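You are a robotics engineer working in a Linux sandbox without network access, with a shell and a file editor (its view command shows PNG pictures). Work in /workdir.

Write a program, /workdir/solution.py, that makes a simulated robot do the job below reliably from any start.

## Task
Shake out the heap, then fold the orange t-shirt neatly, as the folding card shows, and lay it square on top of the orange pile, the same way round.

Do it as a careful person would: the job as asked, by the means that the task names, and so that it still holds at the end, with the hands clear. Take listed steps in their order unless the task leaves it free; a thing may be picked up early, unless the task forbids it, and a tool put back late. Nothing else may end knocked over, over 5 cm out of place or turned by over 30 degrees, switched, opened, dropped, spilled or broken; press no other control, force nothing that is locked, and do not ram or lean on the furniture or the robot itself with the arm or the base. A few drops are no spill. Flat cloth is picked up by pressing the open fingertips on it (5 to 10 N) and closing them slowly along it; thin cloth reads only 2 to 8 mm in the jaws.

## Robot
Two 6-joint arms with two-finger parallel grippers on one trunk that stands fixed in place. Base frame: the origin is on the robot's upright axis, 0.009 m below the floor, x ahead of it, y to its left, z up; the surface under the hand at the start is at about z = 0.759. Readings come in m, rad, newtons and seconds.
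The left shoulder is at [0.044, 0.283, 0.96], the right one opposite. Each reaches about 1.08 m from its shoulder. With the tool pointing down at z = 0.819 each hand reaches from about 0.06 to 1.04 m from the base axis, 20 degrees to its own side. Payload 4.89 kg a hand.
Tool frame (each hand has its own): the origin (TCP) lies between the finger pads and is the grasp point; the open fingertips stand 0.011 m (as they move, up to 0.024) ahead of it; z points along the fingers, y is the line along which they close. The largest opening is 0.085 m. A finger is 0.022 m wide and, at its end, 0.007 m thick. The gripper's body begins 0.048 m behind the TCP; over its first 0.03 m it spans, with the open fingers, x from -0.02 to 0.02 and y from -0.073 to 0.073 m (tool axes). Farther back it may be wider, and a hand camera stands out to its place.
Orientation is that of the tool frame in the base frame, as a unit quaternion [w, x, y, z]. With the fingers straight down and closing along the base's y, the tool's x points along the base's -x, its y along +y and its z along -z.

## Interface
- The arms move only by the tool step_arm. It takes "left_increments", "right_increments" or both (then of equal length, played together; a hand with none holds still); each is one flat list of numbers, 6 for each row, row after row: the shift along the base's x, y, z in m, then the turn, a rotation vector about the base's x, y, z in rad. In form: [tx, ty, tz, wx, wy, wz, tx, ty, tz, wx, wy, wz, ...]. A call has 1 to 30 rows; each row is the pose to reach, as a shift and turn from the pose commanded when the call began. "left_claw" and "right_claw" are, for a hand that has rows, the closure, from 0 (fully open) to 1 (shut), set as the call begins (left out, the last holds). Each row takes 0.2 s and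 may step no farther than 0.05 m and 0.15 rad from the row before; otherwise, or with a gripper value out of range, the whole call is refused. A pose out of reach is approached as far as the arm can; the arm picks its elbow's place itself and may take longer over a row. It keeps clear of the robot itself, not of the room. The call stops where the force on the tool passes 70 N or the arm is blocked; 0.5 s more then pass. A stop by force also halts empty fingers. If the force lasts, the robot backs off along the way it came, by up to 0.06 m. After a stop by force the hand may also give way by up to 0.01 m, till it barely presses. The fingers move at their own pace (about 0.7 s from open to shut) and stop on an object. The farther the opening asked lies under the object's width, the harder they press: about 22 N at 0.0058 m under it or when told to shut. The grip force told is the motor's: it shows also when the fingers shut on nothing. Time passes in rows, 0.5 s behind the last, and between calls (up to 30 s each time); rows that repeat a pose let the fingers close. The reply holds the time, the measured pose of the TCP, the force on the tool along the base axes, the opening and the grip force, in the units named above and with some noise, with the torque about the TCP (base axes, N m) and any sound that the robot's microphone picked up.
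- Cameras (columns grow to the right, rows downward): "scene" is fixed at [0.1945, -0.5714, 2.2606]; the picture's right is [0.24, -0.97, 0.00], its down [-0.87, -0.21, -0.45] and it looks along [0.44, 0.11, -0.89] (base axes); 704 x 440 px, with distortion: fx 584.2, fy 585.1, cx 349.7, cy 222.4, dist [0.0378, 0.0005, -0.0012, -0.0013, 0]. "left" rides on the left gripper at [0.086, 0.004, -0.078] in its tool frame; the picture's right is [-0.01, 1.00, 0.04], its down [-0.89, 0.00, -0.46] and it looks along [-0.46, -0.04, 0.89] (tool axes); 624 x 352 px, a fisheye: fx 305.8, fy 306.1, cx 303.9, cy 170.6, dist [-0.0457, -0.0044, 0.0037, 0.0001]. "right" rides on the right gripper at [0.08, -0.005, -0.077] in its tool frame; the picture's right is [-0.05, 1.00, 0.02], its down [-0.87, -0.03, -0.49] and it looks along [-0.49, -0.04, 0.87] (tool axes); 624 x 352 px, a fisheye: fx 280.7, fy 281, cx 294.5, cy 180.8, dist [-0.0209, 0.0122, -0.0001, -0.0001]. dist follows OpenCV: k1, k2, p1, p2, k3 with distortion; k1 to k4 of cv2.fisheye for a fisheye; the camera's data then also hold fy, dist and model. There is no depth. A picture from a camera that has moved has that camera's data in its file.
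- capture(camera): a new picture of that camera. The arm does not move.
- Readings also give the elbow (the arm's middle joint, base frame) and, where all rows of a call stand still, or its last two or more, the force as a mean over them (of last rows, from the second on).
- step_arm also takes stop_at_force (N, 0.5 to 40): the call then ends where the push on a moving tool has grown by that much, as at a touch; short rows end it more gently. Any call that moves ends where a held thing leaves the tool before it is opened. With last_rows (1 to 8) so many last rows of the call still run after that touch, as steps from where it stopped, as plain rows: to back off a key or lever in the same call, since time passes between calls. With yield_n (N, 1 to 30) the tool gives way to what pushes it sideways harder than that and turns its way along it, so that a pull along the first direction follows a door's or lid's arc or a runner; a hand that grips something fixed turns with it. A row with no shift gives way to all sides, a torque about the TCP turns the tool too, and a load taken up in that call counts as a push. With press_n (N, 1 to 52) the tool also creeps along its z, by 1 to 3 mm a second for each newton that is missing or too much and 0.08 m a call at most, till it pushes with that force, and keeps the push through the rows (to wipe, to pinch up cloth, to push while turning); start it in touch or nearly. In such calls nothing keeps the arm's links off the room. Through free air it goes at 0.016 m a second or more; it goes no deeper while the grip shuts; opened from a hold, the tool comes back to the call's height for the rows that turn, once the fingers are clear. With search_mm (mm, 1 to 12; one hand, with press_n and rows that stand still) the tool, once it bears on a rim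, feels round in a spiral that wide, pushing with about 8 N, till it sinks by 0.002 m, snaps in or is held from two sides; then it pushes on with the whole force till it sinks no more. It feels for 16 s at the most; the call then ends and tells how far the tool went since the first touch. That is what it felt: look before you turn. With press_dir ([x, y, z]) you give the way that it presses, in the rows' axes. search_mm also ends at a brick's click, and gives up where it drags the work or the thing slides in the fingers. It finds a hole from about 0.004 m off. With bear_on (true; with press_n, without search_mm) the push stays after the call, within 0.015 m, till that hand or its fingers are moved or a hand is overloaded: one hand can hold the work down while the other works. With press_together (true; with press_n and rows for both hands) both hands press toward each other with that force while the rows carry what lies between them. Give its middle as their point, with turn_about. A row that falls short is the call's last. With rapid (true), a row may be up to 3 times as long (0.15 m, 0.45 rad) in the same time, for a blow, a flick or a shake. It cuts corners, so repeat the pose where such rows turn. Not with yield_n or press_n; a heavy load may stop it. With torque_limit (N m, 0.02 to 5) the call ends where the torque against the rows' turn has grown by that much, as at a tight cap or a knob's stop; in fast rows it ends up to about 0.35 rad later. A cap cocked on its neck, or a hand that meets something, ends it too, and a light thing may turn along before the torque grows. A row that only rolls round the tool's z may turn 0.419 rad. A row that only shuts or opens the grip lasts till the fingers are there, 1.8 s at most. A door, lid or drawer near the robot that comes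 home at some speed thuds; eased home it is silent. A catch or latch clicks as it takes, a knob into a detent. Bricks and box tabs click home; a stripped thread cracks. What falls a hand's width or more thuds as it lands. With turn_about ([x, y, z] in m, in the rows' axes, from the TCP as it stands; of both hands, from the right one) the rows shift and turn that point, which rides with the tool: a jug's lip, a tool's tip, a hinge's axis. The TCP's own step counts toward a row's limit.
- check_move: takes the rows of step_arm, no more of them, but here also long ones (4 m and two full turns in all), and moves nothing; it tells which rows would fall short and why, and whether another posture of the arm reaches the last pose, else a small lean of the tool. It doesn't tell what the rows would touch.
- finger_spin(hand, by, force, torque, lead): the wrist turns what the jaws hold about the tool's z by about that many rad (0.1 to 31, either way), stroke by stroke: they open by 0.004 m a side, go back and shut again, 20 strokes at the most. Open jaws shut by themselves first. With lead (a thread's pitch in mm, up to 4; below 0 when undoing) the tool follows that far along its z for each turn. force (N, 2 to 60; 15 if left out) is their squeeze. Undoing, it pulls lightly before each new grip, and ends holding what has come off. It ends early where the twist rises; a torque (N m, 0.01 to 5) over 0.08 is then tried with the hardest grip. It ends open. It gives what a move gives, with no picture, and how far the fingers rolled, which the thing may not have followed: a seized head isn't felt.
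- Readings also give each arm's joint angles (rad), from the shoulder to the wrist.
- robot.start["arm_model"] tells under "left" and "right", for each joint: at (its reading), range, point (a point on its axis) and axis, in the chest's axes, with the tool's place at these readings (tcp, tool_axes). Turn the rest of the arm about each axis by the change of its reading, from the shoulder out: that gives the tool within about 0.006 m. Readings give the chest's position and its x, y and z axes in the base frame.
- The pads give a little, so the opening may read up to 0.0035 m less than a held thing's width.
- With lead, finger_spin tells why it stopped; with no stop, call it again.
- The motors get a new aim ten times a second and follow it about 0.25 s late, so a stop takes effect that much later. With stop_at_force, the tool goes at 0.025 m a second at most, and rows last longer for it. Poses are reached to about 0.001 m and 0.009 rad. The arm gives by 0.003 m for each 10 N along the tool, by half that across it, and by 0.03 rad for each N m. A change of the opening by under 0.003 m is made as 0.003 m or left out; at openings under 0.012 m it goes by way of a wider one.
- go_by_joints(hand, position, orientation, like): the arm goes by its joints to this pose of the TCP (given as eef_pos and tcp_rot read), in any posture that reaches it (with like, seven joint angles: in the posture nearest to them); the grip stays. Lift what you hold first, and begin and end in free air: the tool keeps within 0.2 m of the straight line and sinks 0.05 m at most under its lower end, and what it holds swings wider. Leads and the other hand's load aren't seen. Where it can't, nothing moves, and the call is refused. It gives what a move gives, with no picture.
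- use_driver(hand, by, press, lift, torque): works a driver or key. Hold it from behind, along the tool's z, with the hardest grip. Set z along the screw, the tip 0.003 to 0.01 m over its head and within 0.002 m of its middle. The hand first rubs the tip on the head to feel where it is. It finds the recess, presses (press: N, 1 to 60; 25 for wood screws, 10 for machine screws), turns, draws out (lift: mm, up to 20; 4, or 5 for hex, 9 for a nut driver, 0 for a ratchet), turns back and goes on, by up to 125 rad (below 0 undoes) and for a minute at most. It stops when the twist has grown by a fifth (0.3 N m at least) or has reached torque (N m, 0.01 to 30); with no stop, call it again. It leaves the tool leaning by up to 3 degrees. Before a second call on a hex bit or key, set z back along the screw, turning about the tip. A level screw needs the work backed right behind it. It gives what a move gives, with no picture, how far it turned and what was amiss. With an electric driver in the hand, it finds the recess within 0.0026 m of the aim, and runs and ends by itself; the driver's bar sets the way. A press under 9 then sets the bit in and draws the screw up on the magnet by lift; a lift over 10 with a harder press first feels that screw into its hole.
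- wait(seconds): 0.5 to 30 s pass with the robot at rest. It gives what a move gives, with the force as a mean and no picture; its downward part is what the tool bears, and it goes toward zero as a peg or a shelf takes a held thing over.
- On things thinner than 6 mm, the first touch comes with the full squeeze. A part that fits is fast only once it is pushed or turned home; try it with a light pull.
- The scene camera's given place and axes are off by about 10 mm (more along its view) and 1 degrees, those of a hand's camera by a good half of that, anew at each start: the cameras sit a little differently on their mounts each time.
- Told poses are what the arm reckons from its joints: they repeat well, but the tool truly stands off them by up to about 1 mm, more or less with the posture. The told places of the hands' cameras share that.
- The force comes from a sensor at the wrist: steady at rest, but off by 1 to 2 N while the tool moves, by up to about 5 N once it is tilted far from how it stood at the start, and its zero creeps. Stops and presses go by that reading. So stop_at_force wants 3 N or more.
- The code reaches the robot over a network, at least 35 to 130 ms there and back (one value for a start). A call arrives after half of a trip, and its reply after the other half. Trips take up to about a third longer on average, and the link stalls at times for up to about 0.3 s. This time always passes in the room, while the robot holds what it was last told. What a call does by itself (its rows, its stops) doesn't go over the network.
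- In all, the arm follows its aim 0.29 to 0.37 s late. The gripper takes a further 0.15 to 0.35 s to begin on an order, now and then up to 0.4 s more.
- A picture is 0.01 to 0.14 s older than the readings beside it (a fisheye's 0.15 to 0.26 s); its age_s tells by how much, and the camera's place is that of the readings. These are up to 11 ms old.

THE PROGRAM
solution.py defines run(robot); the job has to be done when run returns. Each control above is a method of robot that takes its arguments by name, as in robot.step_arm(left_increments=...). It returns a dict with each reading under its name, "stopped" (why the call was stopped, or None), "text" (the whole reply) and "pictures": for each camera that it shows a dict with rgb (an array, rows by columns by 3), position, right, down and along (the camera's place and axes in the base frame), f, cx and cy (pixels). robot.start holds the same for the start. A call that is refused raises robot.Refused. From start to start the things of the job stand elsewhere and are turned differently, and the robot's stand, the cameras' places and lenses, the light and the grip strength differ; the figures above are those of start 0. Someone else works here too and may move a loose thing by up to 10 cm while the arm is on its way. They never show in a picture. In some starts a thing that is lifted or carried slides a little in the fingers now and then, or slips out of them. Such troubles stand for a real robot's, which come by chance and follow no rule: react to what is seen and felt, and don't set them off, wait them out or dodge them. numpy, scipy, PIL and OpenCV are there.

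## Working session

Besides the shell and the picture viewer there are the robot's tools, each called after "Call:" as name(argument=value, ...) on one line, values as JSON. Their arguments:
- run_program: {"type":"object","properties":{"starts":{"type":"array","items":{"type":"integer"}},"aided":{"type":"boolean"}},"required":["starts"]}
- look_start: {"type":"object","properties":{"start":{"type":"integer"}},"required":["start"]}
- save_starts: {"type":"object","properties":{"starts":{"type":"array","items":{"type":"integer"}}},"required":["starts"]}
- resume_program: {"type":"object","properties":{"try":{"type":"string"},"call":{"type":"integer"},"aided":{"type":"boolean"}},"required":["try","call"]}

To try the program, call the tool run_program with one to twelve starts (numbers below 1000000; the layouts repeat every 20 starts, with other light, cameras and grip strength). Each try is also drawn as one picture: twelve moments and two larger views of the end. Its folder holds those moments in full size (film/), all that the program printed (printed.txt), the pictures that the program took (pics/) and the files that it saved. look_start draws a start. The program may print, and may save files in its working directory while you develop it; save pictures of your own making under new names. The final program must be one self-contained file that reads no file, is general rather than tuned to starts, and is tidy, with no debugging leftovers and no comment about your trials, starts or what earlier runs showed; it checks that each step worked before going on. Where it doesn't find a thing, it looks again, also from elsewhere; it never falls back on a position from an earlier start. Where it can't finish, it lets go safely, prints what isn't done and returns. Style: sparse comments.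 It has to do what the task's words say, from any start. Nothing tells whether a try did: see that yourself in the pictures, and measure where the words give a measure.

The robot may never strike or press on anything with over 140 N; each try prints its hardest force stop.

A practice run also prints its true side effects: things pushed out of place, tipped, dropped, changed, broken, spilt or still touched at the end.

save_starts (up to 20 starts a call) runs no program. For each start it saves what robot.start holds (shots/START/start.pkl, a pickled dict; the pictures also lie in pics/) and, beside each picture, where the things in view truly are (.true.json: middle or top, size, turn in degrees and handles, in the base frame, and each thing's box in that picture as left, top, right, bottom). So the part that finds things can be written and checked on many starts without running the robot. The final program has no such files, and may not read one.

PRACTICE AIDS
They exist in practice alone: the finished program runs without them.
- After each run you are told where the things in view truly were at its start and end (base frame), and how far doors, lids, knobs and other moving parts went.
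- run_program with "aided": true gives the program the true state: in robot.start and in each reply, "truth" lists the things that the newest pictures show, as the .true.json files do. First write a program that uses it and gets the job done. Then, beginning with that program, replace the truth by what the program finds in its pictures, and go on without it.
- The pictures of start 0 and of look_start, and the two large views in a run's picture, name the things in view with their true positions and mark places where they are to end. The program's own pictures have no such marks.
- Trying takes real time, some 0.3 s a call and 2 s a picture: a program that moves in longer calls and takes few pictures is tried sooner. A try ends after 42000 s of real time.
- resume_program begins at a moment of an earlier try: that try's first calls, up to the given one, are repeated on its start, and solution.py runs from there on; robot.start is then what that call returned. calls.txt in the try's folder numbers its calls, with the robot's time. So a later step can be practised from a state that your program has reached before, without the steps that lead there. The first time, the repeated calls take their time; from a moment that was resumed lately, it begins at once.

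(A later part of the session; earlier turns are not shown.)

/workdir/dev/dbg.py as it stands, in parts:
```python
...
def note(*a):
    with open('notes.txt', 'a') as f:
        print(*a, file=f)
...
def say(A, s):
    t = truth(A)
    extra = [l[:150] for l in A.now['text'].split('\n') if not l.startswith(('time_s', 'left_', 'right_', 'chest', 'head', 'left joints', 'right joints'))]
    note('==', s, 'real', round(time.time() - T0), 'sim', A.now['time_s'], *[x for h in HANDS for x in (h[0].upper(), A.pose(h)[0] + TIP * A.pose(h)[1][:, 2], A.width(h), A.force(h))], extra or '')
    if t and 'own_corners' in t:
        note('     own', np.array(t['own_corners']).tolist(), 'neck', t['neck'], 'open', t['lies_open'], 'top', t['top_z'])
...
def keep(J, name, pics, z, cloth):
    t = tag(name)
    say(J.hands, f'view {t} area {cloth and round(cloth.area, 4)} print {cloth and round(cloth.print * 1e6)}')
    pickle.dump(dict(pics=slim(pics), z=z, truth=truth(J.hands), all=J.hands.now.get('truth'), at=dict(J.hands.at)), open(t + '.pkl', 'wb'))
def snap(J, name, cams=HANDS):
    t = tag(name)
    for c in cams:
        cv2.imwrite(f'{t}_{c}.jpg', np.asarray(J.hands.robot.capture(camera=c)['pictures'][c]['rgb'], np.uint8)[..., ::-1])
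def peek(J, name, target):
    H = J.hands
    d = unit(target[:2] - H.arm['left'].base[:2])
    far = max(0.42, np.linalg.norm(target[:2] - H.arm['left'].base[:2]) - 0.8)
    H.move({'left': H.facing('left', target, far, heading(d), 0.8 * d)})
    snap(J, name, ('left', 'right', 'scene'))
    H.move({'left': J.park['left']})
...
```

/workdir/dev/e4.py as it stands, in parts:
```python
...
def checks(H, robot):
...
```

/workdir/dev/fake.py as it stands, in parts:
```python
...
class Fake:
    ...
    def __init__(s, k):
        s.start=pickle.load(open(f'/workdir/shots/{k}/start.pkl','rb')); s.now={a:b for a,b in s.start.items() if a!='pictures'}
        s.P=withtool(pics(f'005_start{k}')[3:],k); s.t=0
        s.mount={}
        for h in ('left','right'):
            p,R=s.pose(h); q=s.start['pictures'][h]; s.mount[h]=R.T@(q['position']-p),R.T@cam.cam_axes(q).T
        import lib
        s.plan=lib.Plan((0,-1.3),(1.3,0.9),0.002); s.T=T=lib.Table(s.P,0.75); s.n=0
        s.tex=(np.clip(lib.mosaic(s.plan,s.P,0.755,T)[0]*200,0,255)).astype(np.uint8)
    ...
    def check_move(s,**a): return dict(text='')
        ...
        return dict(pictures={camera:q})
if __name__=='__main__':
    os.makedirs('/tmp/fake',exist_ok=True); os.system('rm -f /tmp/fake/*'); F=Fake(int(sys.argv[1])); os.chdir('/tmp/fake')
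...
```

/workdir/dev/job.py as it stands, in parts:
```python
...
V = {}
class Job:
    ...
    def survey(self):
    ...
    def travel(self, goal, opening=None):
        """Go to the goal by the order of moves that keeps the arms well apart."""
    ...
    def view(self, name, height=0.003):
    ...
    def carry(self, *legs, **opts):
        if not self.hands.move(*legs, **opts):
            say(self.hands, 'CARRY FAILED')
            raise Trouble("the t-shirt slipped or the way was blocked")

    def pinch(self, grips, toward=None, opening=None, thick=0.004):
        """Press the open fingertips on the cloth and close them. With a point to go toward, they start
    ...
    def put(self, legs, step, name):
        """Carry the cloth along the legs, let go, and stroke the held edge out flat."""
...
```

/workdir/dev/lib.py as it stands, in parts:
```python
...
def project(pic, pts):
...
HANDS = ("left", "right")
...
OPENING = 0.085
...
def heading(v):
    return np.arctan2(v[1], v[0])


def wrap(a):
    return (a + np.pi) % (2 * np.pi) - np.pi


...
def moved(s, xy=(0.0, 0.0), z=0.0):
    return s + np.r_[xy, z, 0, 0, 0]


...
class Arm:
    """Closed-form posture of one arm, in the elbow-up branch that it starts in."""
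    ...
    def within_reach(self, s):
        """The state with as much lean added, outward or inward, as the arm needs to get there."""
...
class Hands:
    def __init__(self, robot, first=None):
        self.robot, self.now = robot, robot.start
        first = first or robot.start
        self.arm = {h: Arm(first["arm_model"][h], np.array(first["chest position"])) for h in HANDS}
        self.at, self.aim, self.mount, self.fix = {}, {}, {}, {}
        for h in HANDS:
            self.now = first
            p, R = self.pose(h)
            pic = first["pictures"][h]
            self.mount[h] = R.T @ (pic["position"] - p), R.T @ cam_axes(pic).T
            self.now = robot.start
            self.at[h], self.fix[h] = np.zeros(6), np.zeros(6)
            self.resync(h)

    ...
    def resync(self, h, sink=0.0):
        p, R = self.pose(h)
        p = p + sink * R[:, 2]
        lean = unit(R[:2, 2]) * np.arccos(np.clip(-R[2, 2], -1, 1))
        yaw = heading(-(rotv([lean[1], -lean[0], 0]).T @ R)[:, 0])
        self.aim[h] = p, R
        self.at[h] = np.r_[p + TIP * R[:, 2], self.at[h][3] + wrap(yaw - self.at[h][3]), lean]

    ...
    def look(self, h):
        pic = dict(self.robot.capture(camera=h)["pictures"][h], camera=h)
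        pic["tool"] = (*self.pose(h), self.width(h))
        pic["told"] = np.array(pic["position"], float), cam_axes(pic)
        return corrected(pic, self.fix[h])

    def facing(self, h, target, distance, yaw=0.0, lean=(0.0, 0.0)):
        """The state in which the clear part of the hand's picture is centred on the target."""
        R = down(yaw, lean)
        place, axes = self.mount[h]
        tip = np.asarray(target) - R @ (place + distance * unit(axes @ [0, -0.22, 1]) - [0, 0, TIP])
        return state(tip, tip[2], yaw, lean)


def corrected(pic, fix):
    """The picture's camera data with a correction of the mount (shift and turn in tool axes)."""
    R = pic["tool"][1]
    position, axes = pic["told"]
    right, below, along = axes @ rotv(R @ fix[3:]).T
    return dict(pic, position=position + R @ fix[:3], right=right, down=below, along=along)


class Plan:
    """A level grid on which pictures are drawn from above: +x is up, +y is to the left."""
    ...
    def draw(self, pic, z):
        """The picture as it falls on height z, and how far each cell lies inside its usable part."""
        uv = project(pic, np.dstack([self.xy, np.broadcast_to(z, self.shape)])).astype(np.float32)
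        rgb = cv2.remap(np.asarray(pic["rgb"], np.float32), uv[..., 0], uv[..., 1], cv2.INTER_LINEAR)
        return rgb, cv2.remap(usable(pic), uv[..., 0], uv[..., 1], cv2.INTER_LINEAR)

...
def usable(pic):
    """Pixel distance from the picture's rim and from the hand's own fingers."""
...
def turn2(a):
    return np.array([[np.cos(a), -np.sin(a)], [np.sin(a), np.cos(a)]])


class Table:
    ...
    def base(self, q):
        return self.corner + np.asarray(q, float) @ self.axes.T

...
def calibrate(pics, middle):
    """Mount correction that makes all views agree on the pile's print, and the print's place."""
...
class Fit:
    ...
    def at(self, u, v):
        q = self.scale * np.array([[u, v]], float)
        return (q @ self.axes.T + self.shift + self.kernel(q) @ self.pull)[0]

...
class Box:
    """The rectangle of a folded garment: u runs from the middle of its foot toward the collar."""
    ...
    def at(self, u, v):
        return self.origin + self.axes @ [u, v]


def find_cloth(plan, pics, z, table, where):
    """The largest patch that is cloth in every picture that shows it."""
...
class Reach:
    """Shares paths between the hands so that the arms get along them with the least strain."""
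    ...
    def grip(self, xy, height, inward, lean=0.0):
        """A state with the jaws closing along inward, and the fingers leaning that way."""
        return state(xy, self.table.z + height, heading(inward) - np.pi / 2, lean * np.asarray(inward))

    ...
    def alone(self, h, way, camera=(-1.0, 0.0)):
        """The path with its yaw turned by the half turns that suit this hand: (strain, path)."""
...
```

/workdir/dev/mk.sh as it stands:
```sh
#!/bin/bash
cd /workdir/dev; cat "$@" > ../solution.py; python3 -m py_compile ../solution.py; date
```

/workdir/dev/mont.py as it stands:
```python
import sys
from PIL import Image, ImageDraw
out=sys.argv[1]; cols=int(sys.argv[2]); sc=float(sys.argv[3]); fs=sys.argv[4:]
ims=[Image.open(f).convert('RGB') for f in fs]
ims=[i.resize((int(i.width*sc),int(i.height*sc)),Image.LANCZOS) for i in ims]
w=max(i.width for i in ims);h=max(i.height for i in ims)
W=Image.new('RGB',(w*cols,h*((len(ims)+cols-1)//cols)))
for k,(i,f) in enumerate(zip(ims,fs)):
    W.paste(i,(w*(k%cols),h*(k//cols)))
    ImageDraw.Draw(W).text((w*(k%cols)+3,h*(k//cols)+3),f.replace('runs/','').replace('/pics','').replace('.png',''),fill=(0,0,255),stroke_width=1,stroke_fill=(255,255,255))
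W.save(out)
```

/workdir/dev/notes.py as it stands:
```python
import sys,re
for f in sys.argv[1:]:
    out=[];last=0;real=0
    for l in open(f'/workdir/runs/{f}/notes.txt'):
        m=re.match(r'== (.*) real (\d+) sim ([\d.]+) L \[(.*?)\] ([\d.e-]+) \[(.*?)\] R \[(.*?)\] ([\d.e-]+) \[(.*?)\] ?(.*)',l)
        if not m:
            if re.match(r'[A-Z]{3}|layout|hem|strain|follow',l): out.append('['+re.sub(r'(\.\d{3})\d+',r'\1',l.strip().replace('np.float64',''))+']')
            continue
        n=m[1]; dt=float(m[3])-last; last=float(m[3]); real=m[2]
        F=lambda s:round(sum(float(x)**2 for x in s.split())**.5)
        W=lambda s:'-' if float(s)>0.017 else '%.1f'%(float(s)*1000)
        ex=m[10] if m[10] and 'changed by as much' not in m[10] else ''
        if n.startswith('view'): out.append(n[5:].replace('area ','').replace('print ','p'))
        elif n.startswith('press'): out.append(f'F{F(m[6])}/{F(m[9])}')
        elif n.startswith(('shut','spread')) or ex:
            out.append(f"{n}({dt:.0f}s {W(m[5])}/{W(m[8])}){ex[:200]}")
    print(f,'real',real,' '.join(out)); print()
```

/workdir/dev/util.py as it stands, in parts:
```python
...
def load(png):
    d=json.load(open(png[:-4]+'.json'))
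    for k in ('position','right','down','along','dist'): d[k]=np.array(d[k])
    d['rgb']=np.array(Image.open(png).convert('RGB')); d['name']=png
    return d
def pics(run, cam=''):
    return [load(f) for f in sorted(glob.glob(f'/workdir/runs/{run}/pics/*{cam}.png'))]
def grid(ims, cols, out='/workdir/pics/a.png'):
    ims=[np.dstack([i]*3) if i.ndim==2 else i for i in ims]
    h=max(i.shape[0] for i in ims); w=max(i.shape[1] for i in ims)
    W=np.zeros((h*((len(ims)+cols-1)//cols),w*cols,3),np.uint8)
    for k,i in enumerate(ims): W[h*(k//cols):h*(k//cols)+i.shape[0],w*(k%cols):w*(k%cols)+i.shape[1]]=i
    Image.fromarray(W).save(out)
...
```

View /workdir/pics/b.png

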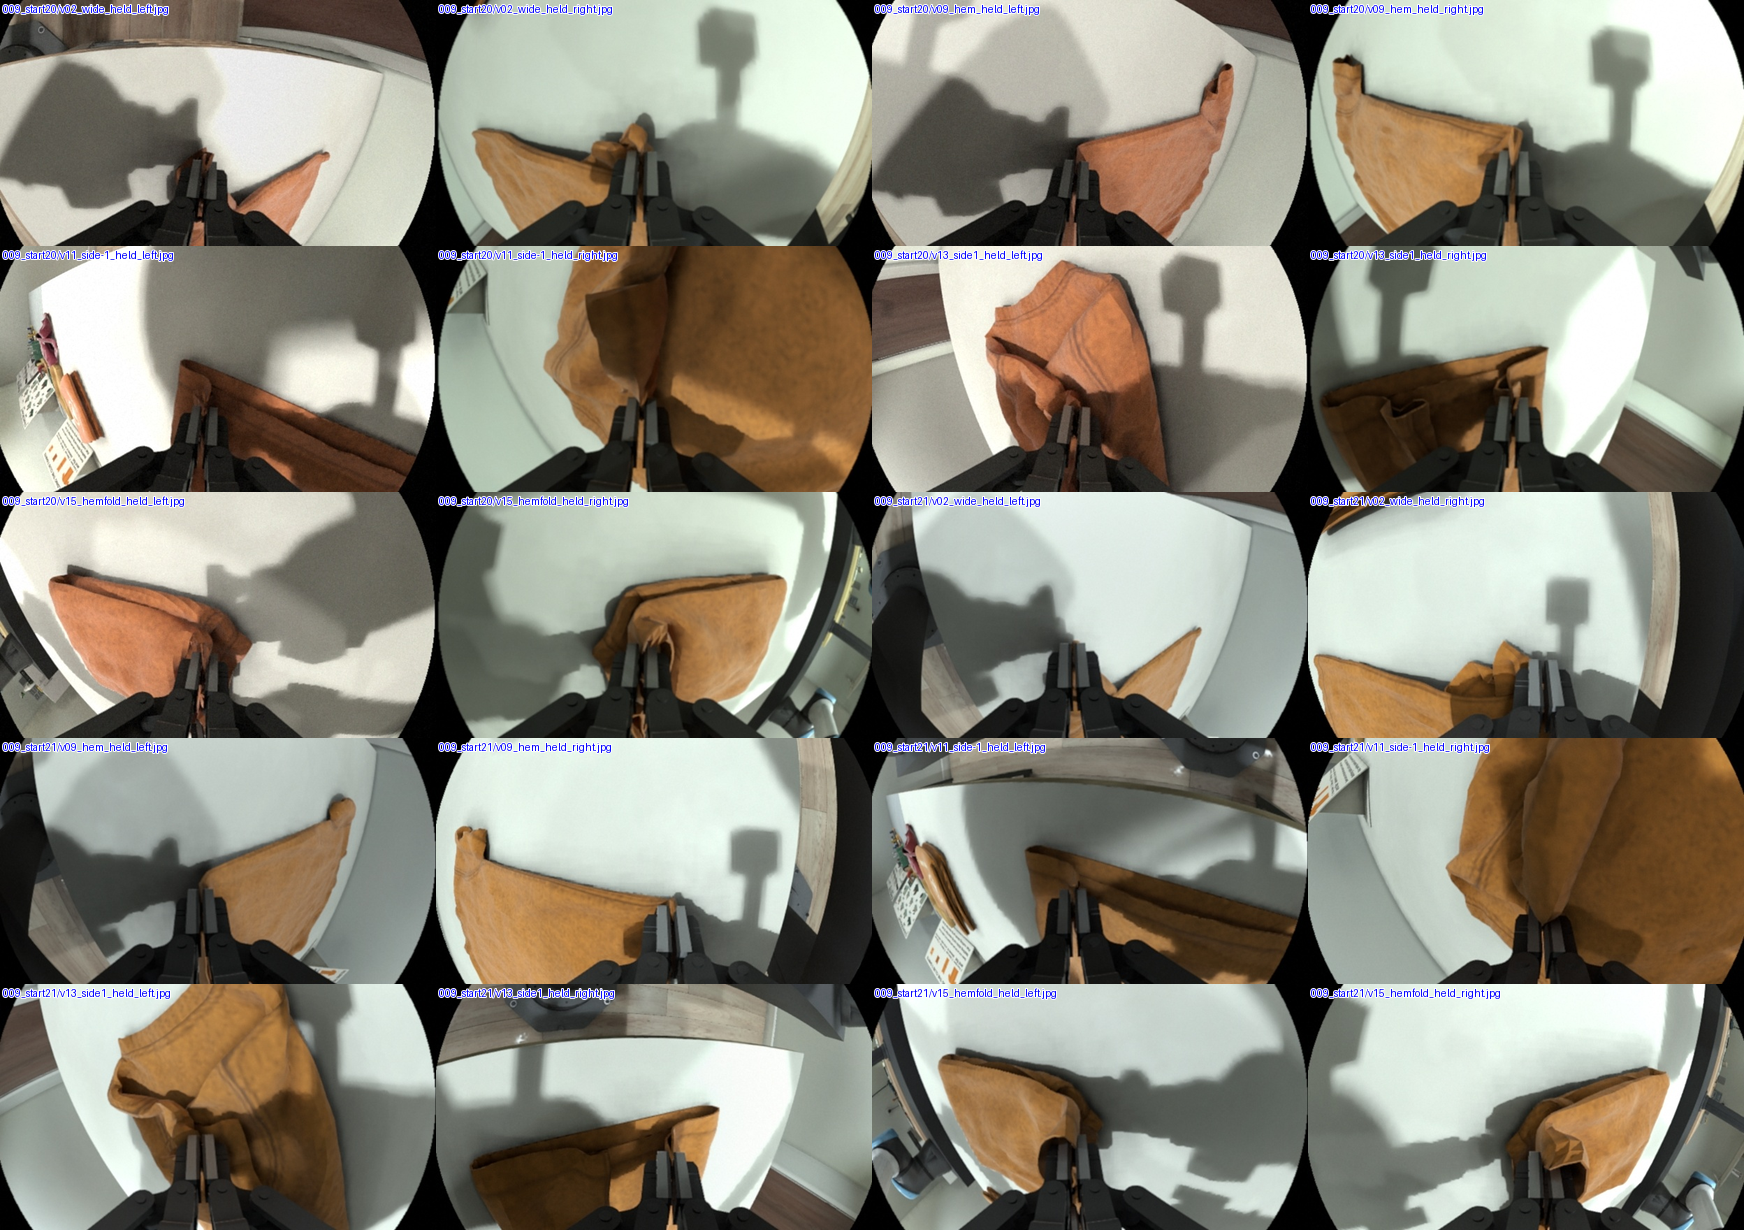

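```bash
cd /workdir/dev && sed -n 118,128p ../runs/009_start21/calls.txt | tr '\n' ';'; cat > res.py <<'E'
"""res.py RUN LAYOUT exp.py : solution.py that picks up a try with its survey embedded."""
import sys,base64,zlib
from util import *
from lib import *
run,k,exp=sys.argv[1:4]
S,T=survey(run); st=pickle.load(open(f'/workdir/shots/{k}/start.pkl','rb'))
fix,top,_=calibrate(S['calib'],S['pile'])
c=S['pile'][:2]; plan=Plan(c-0.17,c+0.17,0.001)
C=find_cloth(plan,[corrected(S['calib'][i],fix) for i in (1,2,6)],top-0.005,T,True)
B=Box(C,C.middle-plan.xy[C.pale].mean(0))
mount={p['camera']:(p['tool'][1].T@(p['told'][0]-p['tool'][0]),p['tool'][1].T@p['told'][1].T) for p in S['pics']}
def plain(o):
    if isinstance(o,np.ndarray): return 'np.array(%r)'%o.round(6).tolist()
    if isinstance(o,dict): return '{'+','.join(f'{k!r}:{plain(v)}' for k,v in o.items())+'}'
    if isinstance(o,(tuple,list)): return '['+','.join(map(plain,o))+']'
    return repr(float(o))
state=plain(dict(table=vars(T),fix=fix,top=top,pile=vars(B),mount=mount,arm={h:vars(Arm(st['arm_model'][h],np.array(st['chest position']))) for h in HANDS}))
src=''.join(open(f).read() for f in ('lib.py','dbg.py','job.py'))+f'''
SAVED = {state}
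def make(cls, d):
    o = cls.__new__(cls); vars(o).update(d); return o
def run(robot):
    H = make(Hands, dict(robot=robot, now=robot.start, arm={{h: make(Arm, SAVED['arm'][h]) for h in HANDS}}, at={{h: np.zeros(6) for h in HANDS}}, aim={{}}, mount=SAVED['mount'], fix=dict(left=np.zeros(6), right=SAVED['fix'])))
    for h in HANDS: H.resync(h)
    T = make(Table, SAVED['table'])
    J = make(Job, dict(hands=H, table=T, pile=make(Box, SAVED['pile']), pile_top=SAVED['top'], reach=Reach(H, T), around=T.base((0.36, -0.3))))
    J.park = {{"left": state((0.42, max(T.base((0.2, 0))[1] + 0.16, 0.25)), 1.0, -0.8), "right": state((0.45, min(-0.4, T.base((0.2, -0.7))[1])), 1.1, 0.5)}}
    try:
        experiment(J, H, T, robot)
    except Exception:
        note(traceback.format_exc()); print(traceback.format_exc()[-400:])
'''+open(exp).read()
open('../solution.py','w').write(src); compile(src,'s','exec'); os.system('date')
E
cat > x1.py <<'E'
def stereo(J, name, middle, z, angle):
    H = J.hands; pics = []
    for d in ((-0.06, 0), (0, -0.07), (0.06, 0), (0, 0.07)):
        J.travel({"left": J.park["left"], "right": moved(H.facing("right", np.r_[middle, z], 0.3, angle, -0.25 * np.array([np.cos(angle), np.sin(angle)]) - 3 * turn2(angle) @ d), turn2(angle) @ d)}, OPENING)
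        pics.append(H.look("right"))
    keep(J, name, pics, z, None)

def body_checks(H, robot):
    out = []
    for h in HANDS:
        for az in (-60, -30, 0, 30, 60):
            for z in (0.78, 0.9, 1.05):
                for yaw in (-1.57, 0, 1.57):
                    a = np.radians(az); d = np.array([np.cos(a), np.sin(a)])
                    S = [H.arm[h].within_reach(state(H.arm[h].base[:2] + r * d, z, a + yaw)) for r in np.arange(0.4, 0.155, -0.01)]
                    r = robot.check_move(**{h + '_increments': [float(x) for p, R in map(tool_pose, S) for x in (*(p - H.aim[h][0]), *Rot.from_matrix(R @ H.aim[h][1].T).as_rotvec())]})
                    out.append((h, az, z, yaw, S, r['text']))
    pickle.dump(out, open('checks.pkl', 'wb'))

def experiment(J, H, T, robot):
    V.update(w=0.028, on=-0.005, lean=0.6)
    body_checks(H, robot)
    cloth = J.view('packet', 0.008)
    box = Box(cloth, (1, 0))
    stereo(J, 'packet3d', box.middle, T.z + 0.02, 0)
    R, pile = J.reach, J.pile
    opening = 0.04
    g = np.array([box.length - 0.036, 0]); n = np.array([-1.0, 0]); hang = g[0]
    first = R.grip(box.at(*g), 0, box.axes @ n, 0.12)
    end, out = pile.at(g[0] + (pile.length - box.length) / 2, -g[1]), pile.axes @ (n * [1, -1])
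    top = J.pile_top - T.z
    options = []
    for turn in wrap(heading(out) - heading(box.axes @ n)) + np.array([-np.pi, np.pi]):
        lay = [R.grip(end + out * d, top + height, out, lean) for d, height, lean in
               ((hang + 0.02, hang + 0.05, 0), (hang + 0.02, hang + 0.01, 0), (0.05, 0.06, V['lean'] / 2), (0, 0.016, V['lean']))]
        up = np.r_[first[:4], 0, 0]
        way = [up, moved(up, 0.7 * hang * box.axes @ n, 0.75 * hang), moved(up, 0.9 * hang * box.axes @ n, top + hang + 0.05)]
        options.append(R.alone("right", way + [np.r_[s[:3], first[3] + turn, s[4:]] for s in lay]))
    strain, way = min(options, key=lambda o: o[0])
    way[0][4:] = first[4:]
    legs = [{"right": s} for s in way]
    J.pinch(legs[0], box.middle, opening, 0.003)
    J.carry({"right": moved(way[0], 0.01 * box.axes @ n, 0.04)})
    snap(J, 'low', ('right',))
    J.carry(*(dict(leg, step=0.03) for leg in legs[1:3]))
    say(H, 'up')
    peek(J, 'hang', H.at['right'][:3] - [0, 0, 0.09])
    J.carry(legs[3])
    J.put(legs[4:], 0.02, 'stack')
    stereo(J, 'placed', pile.middle, J.pile_top + 0.02, 0)
E
python3 res.py 009_start21 1 x1.py && python3 fake.py 1; grep -v "^==" /tmp/fake/notes.txt
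```

```text
118 213.8 s step_arm;119 213.9 s capture;120 213.9 s capture;121 221.1 s step_arm;122 224.4 s step_arm;123 224.5 s capture;124 227.3 s step_arm;125 227.3 s capture;126 230.2 s step_arm;127 231.9 s step_arm;128 233.4 s step_arm;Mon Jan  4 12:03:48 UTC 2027
sim 38.199999999999996
```

Call:
resume_program(try="009_start21", call=124, aided=true)

```text
start 21: the program ran to its end; ended at 286 s after 128 calls; force stops 0; side effects: none; picture: runs/010_start21/film.png
truly, at the start (base frame, m): orange t-shirt middle [0.742, 0.011, 0.79], its own corners (two of the hem, then the upper outer ends) [[0.82, -0.002, 0.76], [0.748, 0.006, 0.76], [0.716, 0.118, 0.759], [0.778, -0.076, 0.759]], the middle of its top edge [0.666, 0.052, 0.763], 20% lying open; folded orange t-shirt middle [0.441, -0.507, 0.788]; folded orange t-shirt middle [0.441, -0.507, 0.768]; light switch rocker middle [1.002, 0.005, 1.201], turned to 7.0 degrees (shut -7.0, open 7.0)
truly, at the end (base frame, m): orange t-shirt middle [0.399, -0.434, 0.797], its own corners (two of the hem, then the upper outer ends) [[0.503, -0.494, 0.819], [0.522, -0.525, 0.824], [0.362, -0.353, 0.77], [0.426, -0.392, 0.771]], the middle of its top edge [0.44, -0.305, 0.76], 27% lying open; folded orange t-shirt middle [0.441, -0.508, 0.788]; folded orange t-shirt middle [0.441, -0.507, 0.768]
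truly, parts that move: light switch rocker turns from -7 (shut) to 7 (open) degrees: 7 at the start, 7 to 7 on the way, 7 at the end
```

```bash
cd /workdir/dev && cp ../runs/009_start21/survey.pkl ../runs/010_start21/ && python3 notes.py 010_start21; cat > st3d.py <<'E'
"""st3d.py files... : height maps by plane sweep"""
import sys
from util import *
from lib import *
def sweep(plan,pics,zs,win=9):
    cost=[]
    G=[]
    for p in pics:
        g=np.log(p['rgb'].astype(np.float32).sum(-1)+10); g=cv2.GaussianBlur(g,(0,0),0.7)-cv2.GaussianBlur(g,(0,0),2.5)
        g=g/np.sqrt(cv2.GaussianBlur(g*g,(0,0),4)+1e-6); G.append(g)
    for z in zs:
        I=[];M=[]
        for p,g in zip(pics,G):
            uv=project(p,np.dstack([plan.xy,np.full(plan.shape,z)])).astype(np.float32)
            m=cv2.remap(usable(p),uv[...,0],uv[...,1],cv2.INTER_LINEAR)>2
            I.append(cv2.remap(g,uv[...,0],uv[...,1],cv2.INTER_LINEAR)*m); M.append(m)
        I=np.array(I); n=np.sum(M,0)
        c=(I.sum(0)**2-(I**2).sum(0))/np.maximum(n*(n-1),1)
        cost.append(cv2.GaussianBlur(c,(0,0),0.005/plan.res))
    cost=ndimage.gaussian_filter1d(np.array(cost),0.7,axis=0)
    return zs[cost.argmax(0)],cost.max(0)
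def render(f,px=300):
    V=pickle.load(open(f,'rb')); S,T=survey(f.split('/')[-2]); placed='placed' in f
    c=S['pile'][:2] if placed else np.array(V['truth']['corners'])[:,:2].mean(0)
    plan=Plan(c-0.16,c+0.16,0.32/px); z0=T.z+(0.038 if placed else 0)
    Z,Q=sweep(plan,V['pics'],np.arange(T.z-0.002,z0+0.07,0.002))
    rgb,w=plan.draw(V['pics'][0],ndimage.median_filter(np.where(Q>0.2,Z,z0+0.01),7)); rgb=np.clip(rgb*1.2,0,255).astype(np.uint8)
    hm=cv2.applyColorMap(np.clip((Z-z0)/0.05*255,0,255).astype(np.uint8),cv2.COLORMAP_TURBO)[...,::-1].copy(); hm[Q<0.17]=0
    for i in range(px//12,px,px//8):
        for j in range(px//12,px,px//8):
            if Q[i,j]>0.17: cv2.putText(hm,'%d'%round(1000*(Z[i,j]-z0)),(j-7,i+4),0,0.36,(0,0,0),1)
    cv2.putText(rgb,f.split('/')[-2]+' '+f.split('/')[-1][:-4]+' top %d'%(1000*(V['truth']['top_z']-z0)),(3,12),0,0.38,(0,0,255),1)
    return rgb,hm
if __name__=='__main__':
    grid([im for f in sys.argv[1:] for im in render(f)],6)
E
python3 st3d.py ../runs/010_start21/v*{3d,placed}.pkl; cd ..; python3 dev/mont.py pics/b.png 3 0.7 runs/010_start21/v*{low_right,hang_left,hang_right}.jpg; python3 - <<'E'
import pickle,re,numpy as np
C=pickle.load(open('/workdir/runs/010_start21/checks.pkl','rb'))
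print(C[20][5][:400])
o={}
for h,az,z,yaw,S,t in C:
    m=re.search(r'rows? (\d+)',t) if 'short' in t else None
    o.setdefault((h,az),[]).append('%.2f'%(0.41-0.01*int(m[1])) if m else ' -- ')
for k,v in o.items(): print(k,*v)
E
```

```text
010_start21 real 2298 v01_packet 0.0375 p0 v02_packet3d None pNone F1/8 shut0(2s -/3.1) v06_placed None pNone

every row is in reach
('left', -60) 0.27 0.30 0.27 0.19 0.19 0.19  --   --   -- 
('left', -30)  --   --   --  0.19 0.19 0.19  --   --   -- 
('left', 0)  --   --   --  0.20 0.20 0.20 0.20 0.20 0.20
('left', 30)  --   --   --  0.19 0.19 0.19  --   --   -- 
('left', 60)  --   --  0.40 0.18 0.19 0.40  --   --  0.40
('right', -60) 0.40  --   --  0.40 0.19 0.19 0.40  --   -- 
('right', -30)  --   --   --  0.19 0.19 0.19  --   --   -- 
('right', 0)  --   --   --  0.20 0.20 0.20 0.20 0.20 0.20
('right', 30)  --   --   --  0.19 0.19 0.19  --   --   -- 
('right', 60) 0.27 0.30 0.27 0.19 0.19 0.19  --   --   -- 
```

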